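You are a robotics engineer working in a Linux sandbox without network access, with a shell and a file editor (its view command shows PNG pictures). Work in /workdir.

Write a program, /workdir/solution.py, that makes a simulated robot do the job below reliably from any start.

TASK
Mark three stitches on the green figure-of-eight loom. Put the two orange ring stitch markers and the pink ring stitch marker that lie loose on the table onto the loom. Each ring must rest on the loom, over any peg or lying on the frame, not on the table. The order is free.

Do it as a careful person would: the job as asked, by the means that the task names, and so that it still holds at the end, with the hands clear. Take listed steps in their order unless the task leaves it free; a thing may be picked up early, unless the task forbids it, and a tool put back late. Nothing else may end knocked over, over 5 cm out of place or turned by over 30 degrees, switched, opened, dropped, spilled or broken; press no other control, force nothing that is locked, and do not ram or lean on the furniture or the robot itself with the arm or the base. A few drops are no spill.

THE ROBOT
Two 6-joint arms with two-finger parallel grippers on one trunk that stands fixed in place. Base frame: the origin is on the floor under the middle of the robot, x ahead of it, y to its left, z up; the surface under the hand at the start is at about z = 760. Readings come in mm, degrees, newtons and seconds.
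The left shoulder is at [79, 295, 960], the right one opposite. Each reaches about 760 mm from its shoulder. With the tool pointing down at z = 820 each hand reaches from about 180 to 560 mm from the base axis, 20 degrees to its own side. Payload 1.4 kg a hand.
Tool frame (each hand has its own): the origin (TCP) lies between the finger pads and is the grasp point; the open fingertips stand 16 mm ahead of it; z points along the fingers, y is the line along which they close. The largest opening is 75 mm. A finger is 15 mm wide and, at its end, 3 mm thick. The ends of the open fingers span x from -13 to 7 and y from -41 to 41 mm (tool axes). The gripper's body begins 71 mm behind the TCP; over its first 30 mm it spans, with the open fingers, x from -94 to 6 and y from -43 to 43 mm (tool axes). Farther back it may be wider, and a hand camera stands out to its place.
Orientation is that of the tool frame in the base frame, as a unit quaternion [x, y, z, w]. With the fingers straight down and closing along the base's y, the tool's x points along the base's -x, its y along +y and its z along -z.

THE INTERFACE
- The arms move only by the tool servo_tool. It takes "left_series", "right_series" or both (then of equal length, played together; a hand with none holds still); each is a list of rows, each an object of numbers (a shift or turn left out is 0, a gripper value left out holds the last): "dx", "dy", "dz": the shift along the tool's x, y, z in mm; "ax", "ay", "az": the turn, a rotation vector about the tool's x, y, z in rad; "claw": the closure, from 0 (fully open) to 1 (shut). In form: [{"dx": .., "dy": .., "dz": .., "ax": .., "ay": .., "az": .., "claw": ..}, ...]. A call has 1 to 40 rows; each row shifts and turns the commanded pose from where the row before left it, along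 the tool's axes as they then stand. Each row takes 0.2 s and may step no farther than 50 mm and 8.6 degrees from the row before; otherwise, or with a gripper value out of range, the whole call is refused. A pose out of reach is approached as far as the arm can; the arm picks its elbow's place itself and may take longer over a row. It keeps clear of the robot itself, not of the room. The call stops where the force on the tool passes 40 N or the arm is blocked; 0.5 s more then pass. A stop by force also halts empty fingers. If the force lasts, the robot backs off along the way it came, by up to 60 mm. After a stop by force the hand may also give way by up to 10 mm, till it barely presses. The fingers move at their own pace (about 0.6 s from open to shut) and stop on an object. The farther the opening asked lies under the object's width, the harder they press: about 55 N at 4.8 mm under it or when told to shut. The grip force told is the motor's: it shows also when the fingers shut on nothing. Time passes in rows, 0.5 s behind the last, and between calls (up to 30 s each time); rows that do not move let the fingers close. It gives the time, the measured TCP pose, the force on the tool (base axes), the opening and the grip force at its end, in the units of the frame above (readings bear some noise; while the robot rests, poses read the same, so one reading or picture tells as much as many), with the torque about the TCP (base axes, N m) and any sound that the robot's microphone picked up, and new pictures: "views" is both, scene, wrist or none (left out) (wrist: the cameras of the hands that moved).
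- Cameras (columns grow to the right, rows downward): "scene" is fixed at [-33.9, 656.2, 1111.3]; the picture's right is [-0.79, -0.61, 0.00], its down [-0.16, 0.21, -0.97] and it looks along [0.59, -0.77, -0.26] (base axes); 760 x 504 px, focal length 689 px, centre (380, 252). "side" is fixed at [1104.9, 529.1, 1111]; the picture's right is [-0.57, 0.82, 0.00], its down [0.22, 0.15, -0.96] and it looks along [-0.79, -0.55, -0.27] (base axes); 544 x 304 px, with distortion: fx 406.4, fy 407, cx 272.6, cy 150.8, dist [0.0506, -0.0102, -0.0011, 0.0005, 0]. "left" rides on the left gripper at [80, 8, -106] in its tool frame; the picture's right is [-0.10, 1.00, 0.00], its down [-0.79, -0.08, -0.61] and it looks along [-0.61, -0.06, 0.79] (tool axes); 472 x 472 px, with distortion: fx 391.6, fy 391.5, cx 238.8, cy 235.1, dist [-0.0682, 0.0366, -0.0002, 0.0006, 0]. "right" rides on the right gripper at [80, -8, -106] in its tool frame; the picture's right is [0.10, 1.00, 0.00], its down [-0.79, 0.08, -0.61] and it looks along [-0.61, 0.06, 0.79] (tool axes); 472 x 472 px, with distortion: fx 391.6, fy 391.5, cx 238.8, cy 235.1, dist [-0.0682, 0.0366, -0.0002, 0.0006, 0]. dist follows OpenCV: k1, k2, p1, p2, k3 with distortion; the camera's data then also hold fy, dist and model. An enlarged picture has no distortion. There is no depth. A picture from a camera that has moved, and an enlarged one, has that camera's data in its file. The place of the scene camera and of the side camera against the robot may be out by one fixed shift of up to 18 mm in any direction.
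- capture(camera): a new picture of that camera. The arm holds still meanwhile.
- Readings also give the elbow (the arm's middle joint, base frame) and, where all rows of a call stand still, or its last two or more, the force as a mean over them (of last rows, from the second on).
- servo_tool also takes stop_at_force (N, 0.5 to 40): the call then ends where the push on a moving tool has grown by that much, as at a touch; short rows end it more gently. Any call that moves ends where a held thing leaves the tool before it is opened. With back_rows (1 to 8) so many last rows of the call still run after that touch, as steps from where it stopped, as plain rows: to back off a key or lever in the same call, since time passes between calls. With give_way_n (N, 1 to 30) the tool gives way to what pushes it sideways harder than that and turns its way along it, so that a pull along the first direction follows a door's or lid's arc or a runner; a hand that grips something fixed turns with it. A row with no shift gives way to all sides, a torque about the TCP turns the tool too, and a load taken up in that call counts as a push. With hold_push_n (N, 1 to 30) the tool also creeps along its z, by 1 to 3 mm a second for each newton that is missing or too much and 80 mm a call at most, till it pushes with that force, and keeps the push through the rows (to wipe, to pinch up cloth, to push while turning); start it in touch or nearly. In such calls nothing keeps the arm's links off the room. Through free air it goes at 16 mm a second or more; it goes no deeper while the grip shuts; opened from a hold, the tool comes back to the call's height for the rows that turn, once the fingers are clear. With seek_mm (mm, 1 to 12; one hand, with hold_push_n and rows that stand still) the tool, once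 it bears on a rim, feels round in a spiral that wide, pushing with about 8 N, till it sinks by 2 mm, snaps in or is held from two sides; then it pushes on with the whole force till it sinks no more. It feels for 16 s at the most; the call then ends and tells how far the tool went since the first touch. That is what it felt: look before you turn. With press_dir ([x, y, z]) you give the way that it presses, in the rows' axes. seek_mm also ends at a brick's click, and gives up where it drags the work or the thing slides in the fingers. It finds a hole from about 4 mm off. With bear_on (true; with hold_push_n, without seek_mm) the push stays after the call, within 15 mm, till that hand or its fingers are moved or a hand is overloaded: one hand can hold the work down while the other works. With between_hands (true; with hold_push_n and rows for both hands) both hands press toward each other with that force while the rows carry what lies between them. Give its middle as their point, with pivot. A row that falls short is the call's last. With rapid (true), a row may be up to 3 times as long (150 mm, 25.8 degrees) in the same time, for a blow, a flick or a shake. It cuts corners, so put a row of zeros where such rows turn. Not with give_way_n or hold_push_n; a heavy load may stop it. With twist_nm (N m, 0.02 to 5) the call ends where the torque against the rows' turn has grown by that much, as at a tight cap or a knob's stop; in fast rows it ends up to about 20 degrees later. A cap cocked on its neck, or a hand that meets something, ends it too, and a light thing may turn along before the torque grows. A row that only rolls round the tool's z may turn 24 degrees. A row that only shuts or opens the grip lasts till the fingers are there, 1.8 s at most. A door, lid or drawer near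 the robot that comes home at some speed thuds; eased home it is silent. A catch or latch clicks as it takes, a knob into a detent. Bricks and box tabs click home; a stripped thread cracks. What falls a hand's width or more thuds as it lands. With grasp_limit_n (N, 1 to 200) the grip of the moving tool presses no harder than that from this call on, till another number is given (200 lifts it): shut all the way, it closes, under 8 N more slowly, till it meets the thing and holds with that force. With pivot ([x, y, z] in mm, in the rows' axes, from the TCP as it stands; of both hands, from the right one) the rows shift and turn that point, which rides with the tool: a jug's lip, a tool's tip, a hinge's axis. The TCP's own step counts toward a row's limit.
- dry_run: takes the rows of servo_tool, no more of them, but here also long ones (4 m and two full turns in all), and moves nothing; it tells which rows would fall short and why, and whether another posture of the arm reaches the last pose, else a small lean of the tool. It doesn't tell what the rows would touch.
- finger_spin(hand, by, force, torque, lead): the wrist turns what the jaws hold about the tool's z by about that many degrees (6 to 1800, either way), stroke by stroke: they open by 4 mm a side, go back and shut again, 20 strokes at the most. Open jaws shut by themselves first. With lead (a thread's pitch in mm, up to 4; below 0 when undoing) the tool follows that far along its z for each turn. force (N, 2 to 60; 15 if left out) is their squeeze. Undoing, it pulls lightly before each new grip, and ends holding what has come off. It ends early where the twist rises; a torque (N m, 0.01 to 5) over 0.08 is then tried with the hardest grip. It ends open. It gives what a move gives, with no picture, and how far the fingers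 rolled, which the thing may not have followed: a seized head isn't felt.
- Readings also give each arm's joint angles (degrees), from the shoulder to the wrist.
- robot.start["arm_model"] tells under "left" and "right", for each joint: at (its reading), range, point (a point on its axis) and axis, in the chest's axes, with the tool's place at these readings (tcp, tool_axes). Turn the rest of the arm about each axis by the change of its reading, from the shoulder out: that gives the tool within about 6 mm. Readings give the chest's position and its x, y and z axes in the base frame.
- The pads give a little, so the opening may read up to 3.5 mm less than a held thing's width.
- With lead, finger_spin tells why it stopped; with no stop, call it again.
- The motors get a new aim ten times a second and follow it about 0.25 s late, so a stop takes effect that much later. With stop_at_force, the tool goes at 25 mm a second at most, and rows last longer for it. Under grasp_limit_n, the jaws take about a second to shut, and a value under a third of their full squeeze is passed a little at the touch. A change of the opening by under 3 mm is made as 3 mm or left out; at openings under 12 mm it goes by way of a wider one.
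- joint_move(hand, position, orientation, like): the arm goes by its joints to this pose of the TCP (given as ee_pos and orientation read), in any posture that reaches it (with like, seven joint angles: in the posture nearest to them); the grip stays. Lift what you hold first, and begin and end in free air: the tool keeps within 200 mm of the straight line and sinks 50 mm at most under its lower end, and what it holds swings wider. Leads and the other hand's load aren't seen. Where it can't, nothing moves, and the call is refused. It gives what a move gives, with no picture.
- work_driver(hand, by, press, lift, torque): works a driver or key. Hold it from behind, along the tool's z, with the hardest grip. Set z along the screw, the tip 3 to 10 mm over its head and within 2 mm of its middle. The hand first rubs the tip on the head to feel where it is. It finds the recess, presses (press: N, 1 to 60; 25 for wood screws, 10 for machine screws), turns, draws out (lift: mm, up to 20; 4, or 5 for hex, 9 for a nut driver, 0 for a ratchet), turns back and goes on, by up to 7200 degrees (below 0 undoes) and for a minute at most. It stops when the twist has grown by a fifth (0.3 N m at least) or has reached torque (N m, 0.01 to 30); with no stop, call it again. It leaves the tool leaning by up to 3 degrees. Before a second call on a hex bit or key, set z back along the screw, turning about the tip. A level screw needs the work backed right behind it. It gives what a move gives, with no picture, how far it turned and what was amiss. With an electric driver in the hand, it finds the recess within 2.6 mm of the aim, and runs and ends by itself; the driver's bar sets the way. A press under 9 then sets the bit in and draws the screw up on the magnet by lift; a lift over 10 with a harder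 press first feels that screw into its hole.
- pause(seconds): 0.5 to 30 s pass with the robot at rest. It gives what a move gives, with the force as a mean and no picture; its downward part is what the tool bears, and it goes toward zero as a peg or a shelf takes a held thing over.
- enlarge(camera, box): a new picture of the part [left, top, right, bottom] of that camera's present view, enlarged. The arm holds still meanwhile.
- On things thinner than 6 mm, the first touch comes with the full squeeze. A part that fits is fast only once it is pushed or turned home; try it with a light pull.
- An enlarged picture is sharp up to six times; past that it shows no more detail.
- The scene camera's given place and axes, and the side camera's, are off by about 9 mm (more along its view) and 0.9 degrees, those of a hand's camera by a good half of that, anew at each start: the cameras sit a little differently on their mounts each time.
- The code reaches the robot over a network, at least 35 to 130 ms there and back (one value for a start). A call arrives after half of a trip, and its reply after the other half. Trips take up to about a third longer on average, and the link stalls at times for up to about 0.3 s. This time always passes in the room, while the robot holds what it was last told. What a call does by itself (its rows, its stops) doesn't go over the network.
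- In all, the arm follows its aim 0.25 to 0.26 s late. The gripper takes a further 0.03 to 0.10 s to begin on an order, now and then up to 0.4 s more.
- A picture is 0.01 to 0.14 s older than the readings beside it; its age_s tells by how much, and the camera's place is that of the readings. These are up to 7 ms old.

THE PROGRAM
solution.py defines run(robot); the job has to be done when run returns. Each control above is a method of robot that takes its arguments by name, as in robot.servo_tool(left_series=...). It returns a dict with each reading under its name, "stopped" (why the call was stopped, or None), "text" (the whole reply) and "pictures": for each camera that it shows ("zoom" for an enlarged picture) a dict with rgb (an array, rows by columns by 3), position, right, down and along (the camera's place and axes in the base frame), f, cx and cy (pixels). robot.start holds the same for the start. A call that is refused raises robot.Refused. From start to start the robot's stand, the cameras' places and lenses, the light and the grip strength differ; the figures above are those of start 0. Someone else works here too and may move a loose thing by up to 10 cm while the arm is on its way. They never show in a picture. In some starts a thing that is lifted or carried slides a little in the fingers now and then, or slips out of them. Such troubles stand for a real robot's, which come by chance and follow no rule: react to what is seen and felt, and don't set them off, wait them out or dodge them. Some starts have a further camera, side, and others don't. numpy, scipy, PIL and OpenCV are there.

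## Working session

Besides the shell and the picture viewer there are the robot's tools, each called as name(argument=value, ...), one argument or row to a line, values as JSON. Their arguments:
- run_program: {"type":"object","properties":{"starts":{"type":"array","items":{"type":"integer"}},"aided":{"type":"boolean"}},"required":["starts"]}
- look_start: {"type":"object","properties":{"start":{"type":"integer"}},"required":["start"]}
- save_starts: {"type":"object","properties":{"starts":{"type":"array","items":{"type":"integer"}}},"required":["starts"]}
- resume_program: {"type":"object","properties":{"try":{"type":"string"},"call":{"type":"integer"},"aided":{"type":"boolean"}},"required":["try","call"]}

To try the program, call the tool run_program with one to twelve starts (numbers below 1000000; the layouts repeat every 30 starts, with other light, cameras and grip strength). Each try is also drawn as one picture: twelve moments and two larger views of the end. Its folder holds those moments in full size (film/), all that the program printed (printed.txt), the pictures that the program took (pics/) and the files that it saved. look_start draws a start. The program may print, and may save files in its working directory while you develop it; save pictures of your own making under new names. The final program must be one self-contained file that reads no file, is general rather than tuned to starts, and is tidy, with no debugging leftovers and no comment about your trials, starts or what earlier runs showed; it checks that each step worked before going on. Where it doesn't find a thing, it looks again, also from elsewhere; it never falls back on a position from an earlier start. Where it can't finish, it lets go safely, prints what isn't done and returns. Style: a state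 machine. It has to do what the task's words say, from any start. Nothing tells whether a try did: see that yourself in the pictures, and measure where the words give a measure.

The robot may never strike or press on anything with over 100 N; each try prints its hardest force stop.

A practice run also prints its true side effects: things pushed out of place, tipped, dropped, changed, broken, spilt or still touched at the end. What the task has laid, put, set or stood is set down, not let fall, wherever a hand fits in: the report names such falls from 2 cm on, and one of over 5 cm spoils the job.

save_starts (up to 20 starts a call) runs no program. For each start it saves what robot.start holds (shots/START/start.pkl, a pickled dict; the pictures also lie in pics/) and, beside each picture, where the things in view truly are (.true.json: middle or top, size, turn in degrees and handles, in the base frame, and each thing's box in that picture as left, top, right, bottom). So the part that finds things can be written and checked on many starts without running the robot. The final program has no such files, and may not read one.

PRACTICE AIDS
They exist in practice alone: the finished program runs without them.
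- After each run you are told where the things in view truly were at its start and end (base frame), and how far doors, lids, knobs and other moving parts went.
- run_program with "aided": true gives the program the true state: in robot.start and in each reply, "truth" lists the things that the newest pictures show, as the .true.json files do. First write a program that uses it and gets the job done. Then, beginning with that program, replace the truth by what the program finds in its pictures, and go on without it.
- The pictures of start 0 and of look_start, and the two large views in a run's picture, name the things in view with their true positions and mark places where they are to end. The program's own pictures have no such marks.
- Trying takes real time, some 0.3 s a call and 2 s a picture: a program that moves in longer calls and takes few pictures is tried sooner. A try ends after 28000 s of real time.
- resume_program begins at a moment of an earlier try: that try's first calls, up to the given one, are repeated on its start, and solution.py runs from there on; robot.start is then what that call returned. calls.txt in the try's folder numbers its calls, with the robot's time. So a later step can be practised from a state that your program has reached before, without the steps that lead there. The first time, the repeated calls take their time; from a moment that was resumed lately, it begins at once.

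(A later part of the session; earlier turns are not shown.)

View /workdir/view/a.png

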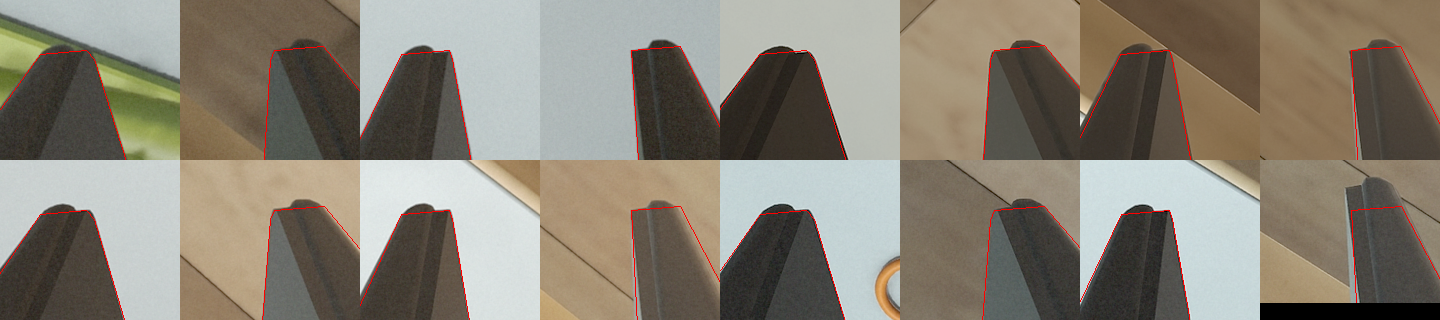

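```bash
cd /workdir && ls . dev runs && cat dev/lib1.py
```

```text
.:
dev
pics
runs
shots
solution.py
start0
view

dev:
an1.py
an2.py
an3.py
an4.py
an5.py
an6.py
an7.py
an8.py
exp1.py
exp2.py
kin.py
lib0.py
lib1.py
mont.py
sheet.py
showlog.py
vis1.py
vis2.py
vis3.py

runs:
003_start0
004_start0
005_start0
006_start1
007_start1
008_start1
008_start4
009_start1
010_start0
010_start2
010_start3
010_start7
import pickle
import cv2
import numpy as np
from scipy.spatial.transform import Rotation as Rot
np.set_printoptions(precision=2,suppress=True,linewidth=200)

def turn(v): return Rot.from_rotvec(v).as_matrix()
def turn_of(R): return Rot.from_matrix(R).as_rotvec()
def down(yaw): return turn([0,0,yaw])@np.diag([-1.,1,-1])

class Chain:
    def __init__(s,start,side):
        m=start['arm_model'][side]
        s.idx=[i for i,a in enumerate(m['axis']) if np.linalg.norm(a)>0.5]
        C=np.array(start['chest axes']).T; o=np.array(start['chest position'])
        s.q0=np.radians(np.array(m['at'])[s.idx])
        s.pt=np.array(m['point'])[s.idx]@C.T+o
        ax=np.array(m['axis'])[s.idx]@C.T; s.ax=ax/np.linalg.norm(ax,axis=1)[:,None]
        s.p0=C@np.array(m['tcp'])+o
        s.R0=Rot.from_matrix(C@np.array(m['tool_axes']).T).as_matrix()
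        s.rng=np.radians(np.array(m['range'])[s.idx])
    def fk(s,q):
        R=np.eye(3);t=np.zeros(3);A=[];P=[]
        Qs=Rot.from_rotvec(s.ax*(q-s.q0)[:,None]).as_matrix()
        for a,p,Q in zip(s.ax,s.pt,Qs):
            A.append(R@a);P.append(R@p+t)
            t=t+R@(p-Q@p);R=R@Q
        p=R@s.p0+t;A=np.array(A);P=np.array(P)
        return p,R@s.R0,np.vstack([np.cross(A,p-P).T,A.T])
    def ik(s,p,R,q):
        q=q.copy()
        for _ in range(40):
            p1,R1,J=s.fk(q)
            dq=np.linalg.solve(J,np.r_[p-p1,turn_of(R@R1.T)]);q+=dq*min(1,0.3/max(abs(dq).max(),1e-9))
            if abs(dq).max()<1e-6:break
        return q

class Arm:
    def __init__(s,robot,side):
        s.r=robot;s.h=side;s.K=Chain(robot.start,side);s.read(robot.start)
        s.aim=s.q.copy();s.log=[];s.mv=[]
        s.hi=np.radians([.22,.55,.3,.25,.2,.25]);s.lo=-np.radians([.22,.85,.3,.25,.2,.25])
    def read(s,rep):
        s.last=rep
        q=np.radians(np.array(rep[s.h+'_joint angles'])[s.K.idx])
        p,R,J=s.K.fk(q)
        q=q+np.linalg.pinv(J[:3])@(np.array(rep[s.h+'_ee_pos'])-p)
        s.q=q;s.p,s.R,s.J=s.K.fk(q)
    def send(s,aims,claw=None,hold=0,**kw):
        rows=[];p0,R0,_=s.K.fk(s.aim);q0=s.q.copy();a0=s.aim.copy()
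        for a in aims:
            p,R,_=s.K.fk(a)
            row=dict(zip(('dx','dy','dz','ax','ay','az'),map(float,np.r_[R0.T@(p-p0),turn_of(R0.T@R)])))
            if claw is not None: row['claw']=claw
            rows.append(row);p0,R0=p,R
        rows+=[{'dx':0.0}]*hold
        s.read(s.r.servo_tool(**{s.h+'_series':rows},**kw));s.aim=aims[-1].copy()
        s.mv.append(dict(q0=q0,a0=a0,q=s.q.copy(),aim=s.aim.copy(),n=len(aims),rep={k:v for k,v in s.last.items() if k.startswith(s.h) or k in('t','stopped')}))
    def go(s,p,R,claw=None,step=25,hold=1,tol=np.radians(0.04),**kw):
        p=np.array(p,float);rv=turn_of(R@s.R.T)
        n=int(max(1,np.ceil(np.linalg.norm(p-s.p)/step),np.ceil(np.linalg.norm(rv)/0.1)))
        q=s.q.copy();aims=[];aim=s.aim.copy()
        for i in range(1,n+1):
            q1=s.K.ik(s.p+(p-s.p)*i/n,turn(rv*i/n)@s.R,q);d=q1-q
            aim=np.where(d>tol,q1+s.hi,np.where(d<-tol,q1+s.lo,np.clip(aim+d,q1+s.lo,q1+s.hi)))
            aims.append(aim);q=q1
        s.send(aims,claw,hold,**kw)
        s.want=(p,R)
    def show(s,tag=''):
        l=s.last;p,R=s.want
        print(tag,'t',l['t'],'p',s.p,'err',s.p-p,'rot',np.degrees(turn_of(s.R@R.T)),'slack',np.degrees(s.aim-s.q),'F',l[s.h+'_force'],'gap',l[s.h+'_finger_gap'],l[s.h+'_grasp_force'],l['stopped'])
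    def keep(s,name,rep):
        pic=rep['pictures'].get('zoom') or rep['pictures'][s.h]
        s.log.append(dict(name=name,pic=pic,p=s.p.copy(),R=s.R.copy(),q=s.q.copy(),gap=s.last[s.h+'_finger_gap'],truth=rep.get('truth')));return pic
    def cap(s,name): return s.keep(name,s.r.capture(camera=s.h))
    def zoom(s,name,u,half):
        u=np.clip(np.round(u),half,472-half).astype(int)
        return s.keep(name,s.r.enlarge(camera=s.h,box=[int(u[0]-half),int(u[1]-half),int(u[0]+half),int(u[1]+half)]))
    def save(s): pickle.dump((s.log,s.mv,s.r.start),open('log.pkl','wb'))

def project(pic,P):
    d=np.asarray(P,float)-pic['position']
    x=d@pic['right']/(d@pic['along']);y=d@pic['down']/(d@pic['along'])
    if 'dist' in pic:
        k1,k2,p1,p2,k3=pic['dist'];r=x*x+y*y;g=1+r*(k1+r*(k2+r*k3))
        x,y=x*g+2*p1*x*y+p2*(r+2*x*x),y*g+p1*(r+2*y*y)+2*p2*x*y
    return np.stack([pic['cx']+pic['f']*x,pic['cy']+pic.get('fy',pic['f'])*y],-1)

def red_blobs(pic):
    a=cv2.GaussianBlur(pic['rgb'].astype(np.float32),(0,0),1)
    m=((a[...,0]-a[...,1])/(a[...,0]+a[...,1]+20)>0.1).astype(np.uint8)
    n,l,st,c=cv2.connectedComponentsWithStats(m)
    return [(st[i,:2]+st[i,2:4]/2) for i in range(1,n) if 25<st[i,4]<1500 and 0.5<st[i,2]/st[i,3]<2]
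```

```bash
cd /workdir && cat dev/vis1.py dev/vis2.py dev/vis3.py
```

```text
from scipy import ndimage as ndi
RING_R=6.0;TUBE_R=0.88
def unit(v): return v/np.linalg.norm(v,axis=-1,keepdims=True)
def across(n):
    a=unit(np.cross(n,[0,1,0.] if abs(n[1])<0.9 else [1.,0,0]));return a,np.cross(n,a)
def rays(pic,u):
    u=np.asarray(u,float);K=np.array([[pic['f'],0,pic['cx']],[0,pic.get('fy',pic['f']),pic['cy']],[0,0,1]])
    x=cv2.undistortPoints(u.reshape(-1,1,2),K,np.asarray(pic.get('dist',np.zeros(5)),float)).reshape(u.shape)
    return unit(x[...,:1]*pic['right']+x[...,1:]*pic['down']+pic['along'])
def sample(im,u): return cv2.remap(im,u[...,0].astype(np.float32),u[...,1].astype(np.float32),cv2.INTER_LINEAR,borderMode=cv2.BORDER_REPLICATE)
def peak(y,lo,hi):
    idx=np.arange(y.shape[1]);k=np.where((idx>=lo[:,None])&(idx<=hi[:,None]),y,-1e9).argmax(1).clip(1,y.shape[1]-2);r=np.arange(len(y))
    a,b,c=y[r,k-1],y[r,k],y[r,k+1]
    return k+np.clip(0.5*(a-c)/np.minimum(a-2*b+c,-1e-9),-1,1),b
def fit_ring(pic,c,n,prior=0.0):
    a=pic['rgb'].astype(np.float32);red=a[...,0]-a[...,1];n0=n.copy()
    t=np.linspace(0,2*np.pi,90,endpoint=False)[:,None]
    def circle(c,n):
        e1,e2=across(n);return project(pic,c+RING_R*(np.cos(t)*e1+np.sin(t)*e2))
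    for span in (3,1.5,0.6,0.4):
        u=circle(c,n);tg=(np.roll(u,-1,0)-np.roll(u,1,0))/2;nr=unit(tg[:,::-1]*[1,-1])
        px=pic['f']/((c-pic['position'])@pic['along'])
        h=10;s=np.arange(-int((span+2)*h),int((span+2)*h)+1)/h*TUBE_R*px
        prof=np.mean([sample(red,(u+k*tg)[:,None]+s[None,:,None]*nr[:,None]) for k in (-.4,-.2,0,.2,.4)],0)
        g=ndi.gaussian_filter1d(prof,max(1.0,1.0*h/(TUBE_R*px)),axis=1,order=1)
        both=np.minimum(g[:,:-2*h],-g[:,2*h:])+0.25*(g[:,:-2*h]-g[:,2*h:])
        m=len(s)//2;one=np.ones(len(u))
        k,_=peak(both,one*(m-h-span*h),one*(m-h+span*h))
        k1,g1=peak(g,k-3,k+3);k2,g2=peak(-g,k+2*h-3,k+2*h+3)
        off=((k1+k2)/2-m)/h*TUBE_R*px;st=np.minimum(g1,g2)
        ok=st>0.15*np.percentile(st,85);tgt=u+off[:,None]*nr
        for _ in range(4):
            e1,e2=across(n)
            f=lambda x:((circle(c+x[:3],unit(n+x[3]*e1+x[4]*e2))-tgt)*nr).sum(1)/px
            r=f(np.zeros(5));J=np.stack([(f(1e-3*e)-r)/1e-3 for e in np.eye(5)],1)
            sg=max(1.5*np.median(abs(r[ok])),0.01);w=ok/(1+(r/(2*sg))**2)
            H=J.T@(J*w[:,None]);b=-J.T@(w*r)
            H[3:,3:]+=np.eye(2)*(prior+1e-3);b[3:]+=(prior+1e-3)*np.array([n0@e1,n0@e2])
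            x=np.linalg.solve(H,b);c=c+x[:3];n=unit(n+x[3]*e1+x[4]*e2)
    return c,n,dict(sg=sg,cover=(ok&(abs(r)<0.15)).mean(),w=np.median((k2-k1)[ok])/h*TUBE_R,u=circle(c,n))
def first_ring(pic):
    a=cv2.GaussianBlur(pic['rgb'].astype(np.float32),(0,0),1.5)
    m=((a[...,0]-a[...,1])/(a[...,0]+a[...,1]+10)>0.15).astype(np.uint8)
    n,l,st,c=cv2.connectedComponentsWithStats(m)
    i=min((i for i in range(1,n) if st[i,4]>500),key=lambda i:np.linalg.norm(c[i]-236))
    x,y,w,h=st[i,:4];d=rays(pic,[x+w/2,y+h/2])
    return pic['position']+d*pic["f"]*13.8/w/(d@pic['along'])
def in_tool(pic,mount):
    out=dict(pic);out.update(mount);return out
def mount_of(start,side):
    pic=start['pictures'][side];R=Rot.from_quat(start[side+'_orientation']).as_matrix()
    A=Rot.from_matrix(R.T@np.stack([pic['right'],pic['down'],pic['along']],1)).as_matrix()
    return dict(position=R.T@(pic['position']-start[side+'_ee_pos']),right=A[:,0],down=A[:,1],along=A[:,2])
def finger_outline(pic,sg,gap):
    pts=[[x,sg*(gap/2+y),16-s] for s,ys,xs in ((0,(0.1,2.6),(4.6,-5)),(1.2,(0,3.0),(6,-7)),(14,(0.3,5.2),(6,-20))) for y in ys for x in xs]
    return cv2.convexHull(project(pic,pts).astype(np.float32))[:,0]
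def find_tip(pic,sg,gap):
    v=np.log(cv2.GaussianBlur(pic['rgb'].astype(np.float32),(0,0),1.5).max(2)+10)
    g=np.stack(np.gradient(v)[::-1],-1);g/=np.linalg.norm(g,axis=-1,keepdims=True)+0.03
    tip=project(pic,[6,sg*gap/2,16]);px=pic['f']/143;r=int(7*px)
    m=np.zeros((2*r+1,2*r+1),np.uint8)
    cv2.fillConvexPoly(m,np.round((finger_outline(pic,sg,gap)-tip+r)*16).astype(np.int32),255,cv2.LINE_AA,4)
    m=cv2.GaussianBlur(m.astype(np.float32)/255,(0,0),1.5)
    d=np.hypot(*(np.mgrid[:2*r+1,:2*r+1]-r))/px
    k=-np.stack(np.gradient(m)[::-1],-1)*((d<6.5)/(1+(d/3)**2))[...,None]
    sc=sum(cv2.filter2D(g[...,i],-1,k[...,i].astype(np.float32),borderType=cv2.BORDER_CONSTANT) for i in (0,1))/np.linalg.norm(k,axis=-1).sum()
    y,x=np.unravel_index(sc.argmax(),sc.shape)
    return np.array([x,y],float),sc.max()
def solve_tips(obs):
    A=[];b=[]
    for pic,u,sg,gap in obs:
        d=rays(pic,u);N=np.eye(3)-np.outer(d,d);y=np.array([0,sg,0.])
        A.append(np.c_[N,N@y]);b.append(N@(pic['position']-y*gap/2))
    A=np.vstack(A);b=np.concatenate(b);x=np.linalg.lstsq(A,b,rcond=None)[0]
    return x,abs(A@x-b).max()
HEAD_R=2.75
def edge_field(pic,px):
    a=np.log(cv2.GaussianBlur(pic['rgb'].astype(np.float32),(0,0),max(0.8,0.07*px))+12)
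    gx=cv2.Sobel(a,-1,1,0,ksize=3)/8;gy=cv2.Sobel(a,-1,0,1,ksize=3)/8
    t=np.stack([(gx*gx-gy*gy).sum(2),(2*gx*gy).sum(2),(gx*gx+gy*gy).sum(2)],-1)
    t=cv2.GaussianBlur(t,(0,0),max(0.8,0.08*px))
    return t[...,:2]/(t[...,2:]+3*np.median(t[...,2])+1e-7)
def head_scores(pic,field,C,r=HEAD_R,n=40):
    d=unit(C-pic['position']);e1=unit(np.cross(pic['down'],d));e2=np.cross(d,e1)
    u=project(pic,C);a=project(pic,C+r*e1)-u;b=project(pic,C+r*e2)-u
    t=np.linspace(0,2*np.pi,n,endpoint=False);out=np.zeros(C.shape[:-1],np.float32)
    for c,s in zip(np.cos(t),np.sin(t)):
        v=(u+c*a+s*b).astype(np.float32)
        f=cv2.remap(field,v[...,0],v[...,1],cv2.INTER_LINEAR)
        out+=f[...,0]*(c*c-s*s)+f[...,1]*2*c*s
    return out/n
def to_base(pic,p,R):
    o=dict(pic);o['position']=p+R@pic['position']
    for k in('right','down','along'):o[k]=R@pic[k]
    return o
def find_heads(pic,z,r=HEAD_R):
    H,W=pic['rgb'].shape[:2]
    u=np.stack(np.meshgrid(np.arange(0,W,1.),np.arange(0,H,1.)),-1);d=rays(pic,u)
    C=pic['position']+d*((z-pic['position'][2])/d[...,2:])
    px=pic['f']/((C[H//2,W//2]-pic['position'])@pic['along'])
    F=edge_field(pic,px);S=head_scores(pic,F,C,r)
    ys,xs=np.nonzero((S==ndi.maximum_filter(S,int(8*px)))&(S>0.1))
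    return C[ys,xs],S[ys,xs],S,F
```

```bash
cd /workdir && cat dev/exp1.py dev/an8.py; cat dev/mont.py dev/showlog.py 2>/dev/null || cat mont.py showlog.py
```

```text
UP=np.array([0,0,1.])
class Hand(Arm):
    def __init__(s,robot,side):
        super().__init__(robot,side);s.M=mount_of(robot.start,side);s.lens={k:v for k,v in robot.start['pictures'][side].items() if k!='rgb'}
        s.W=np.eye(3)
    def cam(s): return in_tool(s.lens,s.M)
    def look(s,name,P,half=40):
        pic=in_tool(s.zoom(name,project(s.cam(),P),half),s.M);s.log[-1]['M']=dict(s.M);s.log[-1]['W']=s.W;return pic
    def wide(s,name):
        pic=in_tool(s.cap(name),s.M);s.log[-1]['M']=dict(s.M);s.log[-1]['W']=s.W;return pic
    def grip(s,gap,**kw):
        s.read(s.r.servo_tool(**{s.h+'_series':[{'claw':float(1-gap/75)}]},**kw))
    def calibrate(s):
        obs=[]
        for g in (75,24):
            s.grip(g);gap=s.last[s.h+'_finger_gap']
            for sg in (-1,1):
                pic=s.look('tip',[6,sg*gap/2,16]);u,sc=find_tip(pic,sg,gap);obs.append((pic,u,sg,gap))
        x,res=solve_tips(obs);print('tips',x,res)
        s.M['position']=s.M['position']-(x[:3]-[6,0,16])
    def fine(s,p,R):
        qt=s.K.ik(p,R,s.q);d=qt-s.q;band=(s.hi-s.lo)/2;mid=(s.hi+s.lo)/2
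        aim=qt+mid+np.where(abs(d)>0.0007,np.sign(d)*band,0)
        p1,Rr,_=s.K.fk(aim);up=s.K.ik(p1+[0,0,0.3],Rr,aim)
        s.send([aim,up,aim,up,aim]);s.want=(p,R)
    def ring(s,P,name='ring',half=40):
        pic=s.look(name,s.R.T@(P-s.p),half)
        c,n,inf=fit_ring(pic,first_ring(pic),s.R.T@s.W.T@UP)
        print('  ',name,'c',c,'n',np.degrees(n[:2]),'tip height',(np.array([0,0,16])-c)@n+TUBE_R,'cover',inf['cover'],'base',s.p+s.R@c)
        return c,n
def run(robot):
    a=Hand(robot,'left');b=Arm(robot,'right')
    b.go([270,-380,980],down(-0.3))
    a.calibrate()
    rings=[np.array(t['centre']) for t in robot.start['truth'] if t['name'].startswith('ring') and t['centre'][1]>-100]
    rings.sort(key=lambda c:-c[0]);P=rings[1];P0=P.copy()
    yaw=np.radians(45);G=np.array([0,0,16.])
    a.go(P+[20,20,110],down(yaw))
    pic=a.wide('over');u=min(red_blobs(pic),key=lambda u:np.linalg.norm(u-project(pic,a.R.T@(P-a.p))))
    d=a.R@rays(pic,u);o=a.p+a.R@pic['position'];P=o+d*(761-o[2])/d[2]
    for h in (40,12,4,-3):
        c,n=a.ring(P);P=a.p+a.R@c;nb=a.R@n
        a.W=turn(np.cross(nb,UP));R=a.W.T@down(yaw)
        t=P+nb*(h-TUBE_R)-R@G
        if h>10:a.go(t,R)
        else:a.fine(t,R)
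        a.show(h)
    c,n=a.ring(P,'touch')
    a.fine(t-nb*3,R);a.show('more');c,n=a.ring(P,'touch')
    a.grip(0,grasp_limit_n=10);a.show('shut');a.look('shut',G)
    a.fine(a.p+nb*10,R);a.show('lift');c,n=a.ring(a.p+a.R@G,'held')
    a.go(a.p+nb*42,R);a.show('up');c,n=a.ring(a.p+a.R@G,'held');z=a.p[2]
    print([t for t in a.log[-1]['truth'] if t['name'].startswith('ring')])
    for d,y in (([-10,-78],45),([-24,-90],40),([-38,-100],33)):
        for dz in (0,-8):
            a.go([P[0]+d[0],P[1]+d[1],z+dz],a.W.T@down(np.radians(y)));a.show()
            a.wide('pegs');a.look('pegz',G,60);a.look('pegzz',G+[0,0,6],40)
    a.save()
for f in ('lib1','vis1','vis2','vis3'): exec(open(f'/workdir/dev/{f}.py').read())
from scipy.optimize import least_squares
ims=[]
for run in ('009_start1','010_start0','010_start2','010_start3','010_start7'):
    log,mv,st=pickle.load(open(f'/workdir/runs/{run}/log.pkl','rb'))
    M=mount_of(st,'left');obs=[]
    for i,sg in ((0,-1),(1,1),(2,-1),(3,1)):
        gap=log[i]['gap'];pic=in_tool(log[i]['pic'],M);u,sc=find_tip(pic,sg,gap);obs.append((pic,u,sg,gap,sc))
        im=(255*(pic['rgb'][:,:,::-1]/255.)**0.6).astype(np.uint8).copy()
        o=finger_outline(pic,sg,gap)-project(pic,[6,sg*gap/2,16])+u
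        cv2.polylines(im,[np.round(o).astype(np.int32)],True,(0,0,255),1)
        x,y=u.astype(int);im=cv2.copyMakeBorder(im,120,120,120,120,0);ims.append(im[y+80:y+240,x+30:x+210])
    def f(x):
        Q=turn(M['along']*x[3]);return np.concatenate([np.cross(Q@rays(p,u),np.array([6,sg*g/2,16])-M['position']-x[:3]) for p,u,sg,g,_ in obs])
    r=least_squares(f,np.zeros(4));print(run,r.x[:3],np.degrees(r.x[3]).round(2),np.linalg.norm(r.fun.reshape(-1,3),axis=1),np.array([o[4] for o in obs]))
cv2.imwrite('/workdir/view/a.png',np.vstack([np.hstack(ims[4:12]),np.hstack(ims[12:20])]))
import json
def cands(pic,z=761):
    xs=np.arange(150,750,1.);ys=np.arange(-500,500,1.)
    G=np.stack([*np.meshgrid(xs,ys),np.full((len(ys),len(xs)),z)],-1)
    u=project(pic,G).astype(np.float32);d=G-pic['position'];front=unit(d)@pic['along']>0.7
    a=cv2.GaussianBlur(pic['rgb'].astype(np.float32),(0,0),0.6)
    red=(a[...,0]-a[...,1])/(a[...,0]+a[...,1]+30)
    m=cv2.remap(red,u[...,0],u[...,1],cv2.INTER_LINEAR,borderValue=0)*front
    m=cv2.GaussianBlur(m,(0,0),0.8)
    votes=[]
    for t in np.linspace(0,2*np.pi,12,endpoint=False):
        sh=lambda r:cv2.warpAffine(m,np.float32([[1,0,-r*np.cos(t)],[0,1,-r*np.sin(t)]]),m.shape[::-1])
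        votes.append(sh(6)-np.maximum(sh(1),sh(11)))
    S=np.sort(votes,0)[1:7].mean(0)
    y,x=np.nonzero((S==ndi.maximum_filter(S,11))&(S>0.005));return G[y,x],S[y,x]
for cam in ('left','right','scene'):
    T=[];Fa=[]
    for s in range(0,30,2):
        st=pickle.load(open(f'/workdir/shots/{s}/start.pkl','rb'));pic=st['pictures'][cam]
        tr=[t for t in json.load(open(f'/workdir/shots/{s}/pics/000_{cam}.true.json'))['things'] if t['name'].startswith('ring') and t['centre'][1]>-100 and 'box' in t]
        C,S=cands(pic);u=project(pic,C);used=np.zeros(len(C),bool)
        for t in tr:
            b=np.array(t['box']);k=np.linalg.norm(u-(b[:2]+b[2:])/2,axis=1)<7;used|=k;T.append(S[k].max(initial=0))
        Fa.append(S[~used].max(initial=0))
    print(cam,'true',np.sort(np.array(T)*100).round().astype(int),'false',np.sort(np.array(Fa)*100).round(1))
import sys,cv2,numpy as np
# usage: mont.py out cols size files...
out,cols,size=sys.argv[1],int(sys.argv[2]),int(sys.argv[3])
ims=[]
for f in sys.argv[4:]:
    a=cv2.imread(f); k=size/max(a.shape[:2]); a=cv2.resize(a,None,fx=k,fy=k,interpolation=cv2.INTER_AREA if k<1 else cv2.INTER_CUBIC)
    b=np.zeros((size,size,3),np.uint8); b[:a.shape[0],:a.shape[1]]=a[:size,:size]
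    cv2.putText(b,f.split('/')[-1][:-4],(3,12),0,0.4,(0,255,255),1); ims.append(b)
while len(ims)%cols: ims.append(np.zeros_like(ims[0]))
cv2.imwrite(out,np.vstack([np.hstack(ims[i:i+cols]) for i in range(0,len(ims),cols)]))
import sys,pickle,cv2,numpy as np
run,cols,size=sys.argv[1],int(sys.argv[2]),int(sys.argv[3])
log=pickle.load(open(f'/workdir/runs/{run}/log.pkl','rb'))[0]
if len(sys.argv)==4: print([(i,l['name']) for i,l in enumerate(log)]);sys.exit()
ims=[]
for i in sys.argv[4:]:
    l=log[int(i)];a=cv2.resize(l['pic']['rgb'][:,:,::-1],(size,size),interpolation=cv2.INTER_AREA).copy()
    cv2.putText(a,f"{i} {l['name']}",(3,12),0,0.4,(0,255,255),1);ims.append(a)
while len(ims)%cols: ims.append(np.zeros_like(ims[0]))
cv2.imwrite('/workdir/view/a.png',np.vstack([np.hstack(ims[i:i+cols]) for i in range(0,len(ims),cols)]))
```

View /workdir/start0/pics/000_left.png

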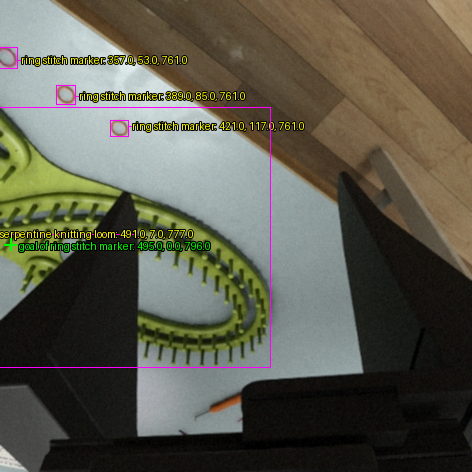

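View /workdir/start0/pics/000_scene.png

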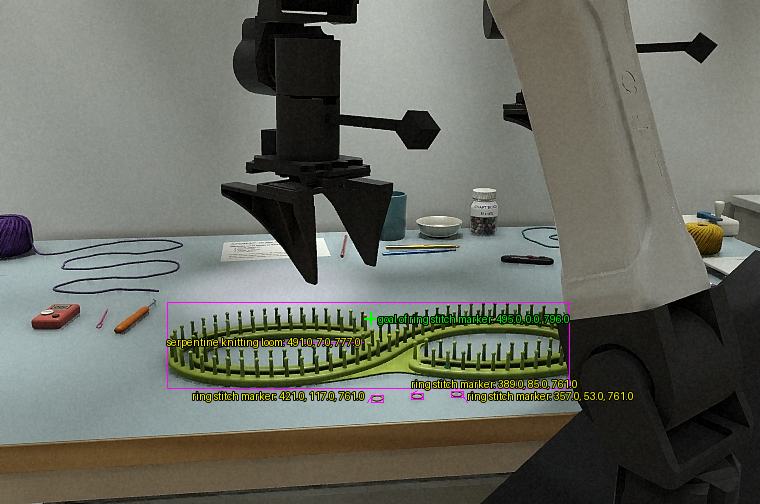

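```bash
cd /workdir && python dev/showlog.py 009_start1 1 1 && cat runs/009_start1/printed.txt | cut -c1-260 && cat shots/0/pics/000_left.true.json | head -c 3000
```

```text
[(0, 'tip'), (1, 'tip'), (2, 'tip'), (3, 'tip'), (4, 'over'), (5, 'ring'), (6, 'ring'), (7, 'ring'), (8, 'ring'), (9, 'touch'), (10, 'touch'), (11, 'shut'), (12, 'held'), (13, 'held'), (14, 'pegs'), (15, 'pegz'), (16, 'pegzz'), (17, 'pegs'), (18, 'pegz'), (19, 'pegzz'), (20, 'pegs'), (21, 'pegz'), (22, 'pegzz'), (23, 'pegs'), (24, 'pegz'), (25, 'pegzz'), (26, 'pegs'), (27, 'pegz'), (28, 'pegzz'), (29, 'pegs'), (30, 'pegz'), (31, 'pegzz')]
tips [ 6.43  5.06 13.76  0.24] 0.3120812905735928
   ring c [ 34.85  -4.47 108.12] n [-0.07  1.3 ] tip height 93.12264021846542 cover 1.0 base [387.44   6.37 763.26]
40 t 9.6 p [386.    7.6 818.7] err [-0.42  0.17  0.34] rot [-0.06  0.1  -0.04] slack [ 0.25  0.62  0.23 -0.29 -0.09  0.31] F [1.3, 0.4, 1.2] gap 24.0 0.0 None
   ring c [ 1.18 -1.03 54.84] n [-0.4  0.3] tip height 39.72839642363294 cover 1.0 base [386.81   4.93 763.91]
12 t 10.9 p [386.6   5.3 792.6] err [ 0.21 -0.41  1.58] rot [ 0.24 -0.2   0.01] slack [ 0.08  0.67  0.53 -0.58 -0.51  0.1 ] F [-0.5, 1.0, 1.6] gap 24.0 0.0 None
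   ring c [ 0.3   1.16 28.84] n [ 0.03 -0.39] tip height 13.725058304099772 cover 1.0 base [386.12   5.19 763.74]
4 t 12.6 p [385.8   5.4 784.2] err [-0.04 -0.17  1.34] rot [-0.11  0.02 -0.03] slack [ 0.24  0.71  0.33 -0.38  0.3   0.29] F [-0.5, 0.0, 1.4] gap 24.0 0.1 None
   ring c [-0.26  0.3  20.41] n [-0.    0.19] tip height 5.28685808484732 cover 1.0 base [386.07   5.36 763.79]
-3 t 14.3 p [386.7   6.2 778.6] err [0.83 0.55 2.69] rot [0.12 0.09 0.12] slack [-0.11  0.68  0.76 -0.98 -0.05 -0.01] F [1.4, -1.6, 4.2] gap 24.0 0.1 None
   touch c [-0.62  0.45 15.38] n [ 0.37 -0.36] tip height 0.27062304349442423 cover 1.0 base [387.05   6.62 763.21]
more t 16.0 p [386.1   5.2 778.5] err [ 0.18 -0.38  5.59] rot [-0.08  0.14  0.04] slack [ 0.25  1.03  0.82 -1.31 -0.06 -0.01] F [1.9, -0.3, 4.5] gap 24.0 0.1 None
   touch c [-0.62  0.45 15.32] n [ 0.46 -0.37] tip height 0.21042366599118678 cover 1.0 base [386.43   5.57 763.17]
shut t 17.7 p [386.6   4.4 778.2] err [ 0.68 -1.18  5.29] rot [-0.25 -0.08  0.09] slack [ 0.21  1.06  0.67 -0.92 -0.05 -0.11] F [1.4, -0.6, 4.8] gap 13.5 6.3 None
lift t 19.4 p [382.5   6.6 784.1] err [-3.93  1.96 -4.1 ] rot [ 0.73  0.76 -0.3 ] slack [ 0.07 -1.33 -0.44 -0.18  0.06 -0.1 ] F [1.0, -0.2, -3.6] gap 13.5 7.0 None
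   held c [-0.65 -0.08 15.48] n [ 0.63 -0.78] tip height 0.3685639168608117 cover 0.9 base [383.07   6.83 768.62]
up t 20.7 p [381.8   8.6 825.7] err [-0.    1.   -0.38] rot [-0.1   0.14  0.27] slack [-0.05 -0.77 -0.57  0.38 -0.03  0.14] F [3.5, -1.8, -2.6] gap 13.5 7.5 None
   held c [-0.64 -0.06 15.5 ] n [ 0.72 -0.65] tip height 0.386663859113613 cover 0.9111111111111111 base [382.51   8.61 810.2 ]
[{'name': 'ring stitch marker', 'centre': [421.0, 46.0, 761.0], 'size': [15.0, 15.0, 2.0], 'yaw': -135.0, 'tilt': 0, 'foot_top_z': [760.0, 762.0]}, {'name': 'ring stitch marker', 'centre': [357.0, -18.0, 761.0], 'size': [15.0, 15.0, 2.0], 'yaw': -135.0, 'tilt'
 t 22.4 p [374.7 -73.6 828. ] err [-1.37 -0.96  2.3 ] rot [-0.17  0.11 -0.14] slack [ 0.09  0.77 -0.22 -0.02  0.4   0.26] F [0.4, 0.4, 1.3] gap 13.5 7.1 None
 t 23.8 p [376.8 -73.4 820.6] err [ 0.73 -0.76  2.9 ] rot [-0.34 -0.22  0.21] slack [-0.2   0.95  0.2  -0.15  0.28  0.06] F [-2.5, 2.7, 1.2] gap 13.5 7.4 None
 t 25.1 p [359.7 -85.1 825.8] err [-2.37 -0.46  0.1 ] rot [0.15 0.35 0.01] slack [ 0.03  0.51 -0.22 -0.13  0.35 -0.45] F [-4.6, 4.5, 0.9] gap 13.5 7.0 None
 t 26.3 p [362.7 -85.3 818.7] err [ 0.63 -0.66  1.  ] rot [-0.13 -0.06 -0.09] slack [-0.2   0.49  0.64 -0.39  0.24 -0.15] F [3.2, -2.4, 1.8] gap 13.5 7.4 None
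 t 27.8 p [347.5 -96.  824.5] err [-0.57 -1.36 -1.2 ] rot [-0.07  0.08 -0.09] slack [ 0.1   0.26 -0.06  0.3   0.31 -0.29] F [2.4, -3.6, 0.6] gap 13.5 6.4 None
 t 29.1 p [348.8 -94.5 819.5] err [0.73 0.14 1.8 ] rot [-0.01 -0.11  0.08] slack [-0.17  0.66  0.52 -0.5   0.12 -0.28] F [-0.4, 0.6, 1.4] gap 13.5 6.9 None
{"time_s": 0.0, "things": [{"name": "ring stitch marker", "centre": [421.0, 117.0, 761.0], "size": [15.0, 15.0, 2.0], "yaw": -135.0, "tilt": 0, "foot_top_z": [760.0, 762.0], "box": [110, 120, 128, 136]}, {"name": "serpentine knitting loom", "centre": [491.0, 7.0, 777.0], "size": [543.0, 283.0, 34.0], "yaw": -155.0, "tilt": 0, "foot_top_z": [760.0, 795.0], "box": [-3, 107, 270, 367]}, {"name": "ring stitch marker", "centre": [357.0, 53.0, 761.0], "size": [15.0, 15.0, 2.0], "yaw": -135.0, "tilt": 0, "foot_top_z": [760.0, 762.0], "box": [-2, 47, 17, 68]}, {"name": "ring stitch marker", "centre": [389.0, 85.0, 761.0], "size": [15.0, 15.0, 2.0], "yaw": -135.0, "tilt": 0, "foot_top_z": [760.0, 762.0], "box": [56, 85, 75, 104]}, {"name": "oval stitch marker", "centre": [369.0, -274.0, 761.0], "size": [22.0, 12.0, 1.0], "yaw": -138.0, "tilt": 0, "foot_top_z": [760.0, 761.0]}, {"name": "coil stitch marker", "centre": [369.0, -275.0, 761.0], "size": [9.0, 9.0, 3.0], "yaw": -135.0, "tilt": 0, "foot_top_z": [760.0, 762.0]}]}
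```

```bash
cd /workdir && python dev/showlog.py 009_start1 3 472 4 13 14 15 17 18 && python dev/showlog.py 010_start0 1 1; cat dev/exp2.py
```

```text
[(0, 'tip'), (1, 'tip'), (2, 'tip'), (3, 'tip'), (4, 'wide'), (5, 'ring'), (6, 'ring'), (7, 'ring'), (8, 'pegs'), (9, 'pegs'), (10, 'wide'), (11, 'ring'), (12, 'ring'), (13, 'ring'), (14, 'pegs'), (15, 'pegs'), (16, 'wide'), (17, 'ring'), (18, 'ring'), (19, 'ring'), (20, 'pegs'), (21, 'pegs'), (22, 'wide'), (23, 'pegs'), (24, 'pegs')]
UP=np.array([0,0,1.])
class Hand(Arm):
    def __init__(s,robot,side):
        super().__init__(robot,side);s.M=mount_of(robot.start,side);s.lens={k:v for k,v in robot.start['pictures'][side].items() if k!='rgb'}
        s.W=np.eye(3)
    def cam(s): return in_tool(s.lens,s.M)
    def look(s,name,P,half=40):
        pic=in_tool(s.zoom(name,project(s.cam(),P),half),s.M);s.log[-1]['M']=dict(s.M);s.log[-1]['W']=s.W;return pic
    def wide(s,name):
        pic=in_tool(s.cap(name),s.M);s.log[-1]['M']=dict(s.M);s.log[-1]['W']=s.W;return pic
    def grip(s,gap,**kw):
        s.read(s.r.servo_tool(**{s.h+'_series':[{'claw':float(1-gap/75)}]},**kw))
    def calibrate(s):
        obs=[]
        for g in (75,24):
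            s.grip(g);gap=s.last[s.h+'_finger_gap']
            for sg in (-1,1):
                pic=s.look('tip',[6,sg*gap/2,16]);u,sc=find_tip(pic,sg,gap);obs.append((pic,u,sg,gap))
        x,res=solve_tips(obs);print('tips',x,res)
        s.M['position']=s.M['position']-(x[:3]-[6,0,16])
    def fine(s,p,R):
        qt=s.K.ik(p,R,s.q);d=qt-s.q;band=(s.hi-s.lo)/2;mid=(s.hi+s.lo)/2
        aim=qt+mid+np.where(abs(d)>0.0007,np.sign(d)*band,0)
        p1,Rr,_=s.K.fk(aim);up=s.K.ik(p1+[0,0,0.3],Rr,aim)
        s.send([aim,up,aim,up,aim]);s.want=(p,R)
    def ring(s,P,name='ring',half=40):
        pic=s.look(name,s.R.T@(P-s.p),half)
        c,n,inf=fit_ring(pic,first_ring(pic),s.R.T@s.W.T@UP)
        print('  ',name,'c',c,'n',np.degrees(n[:2]),'tip height',(np.array([0,0,16])-c)@n+TUBE_R,'cover',inf['cover'],'base',s.p+s.R@c)
        return c,n

def run(robot):
    a=Hand(robot,'left');b=Arm(robot,'right')
    b.go([270,-380,980],down(-0.3))
    a.calibrate()
    rings=[np.array(t['centre']) for t in robot.start['truth'] if t['name'].startswith('ring') and t['centre'][1]>-100]
    rings.sort(key=lambda c:-c[0]);P0=rings[1]
    a.grip(75)
    for d,y,h in (([5,-50],45,70),([-12,-75],40,65),([-12,-75],40,95),([95,20],25,70)):
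        a.go([P0[0]+d[0],P0[1]+d[1],761+16+h],down(np.radians(y)),hold=2)
        pic=a.wide('wide')
        for u in red_blobs(pic)[:3]:
            a.zoom('ring',u,40);a.log[-1]['M']=dict(a.M)
        for v in (70,190):
            a.zoom('pegs',[235,v],70);a.log[-1]['M']=dict(a.M)
    a.save()
```

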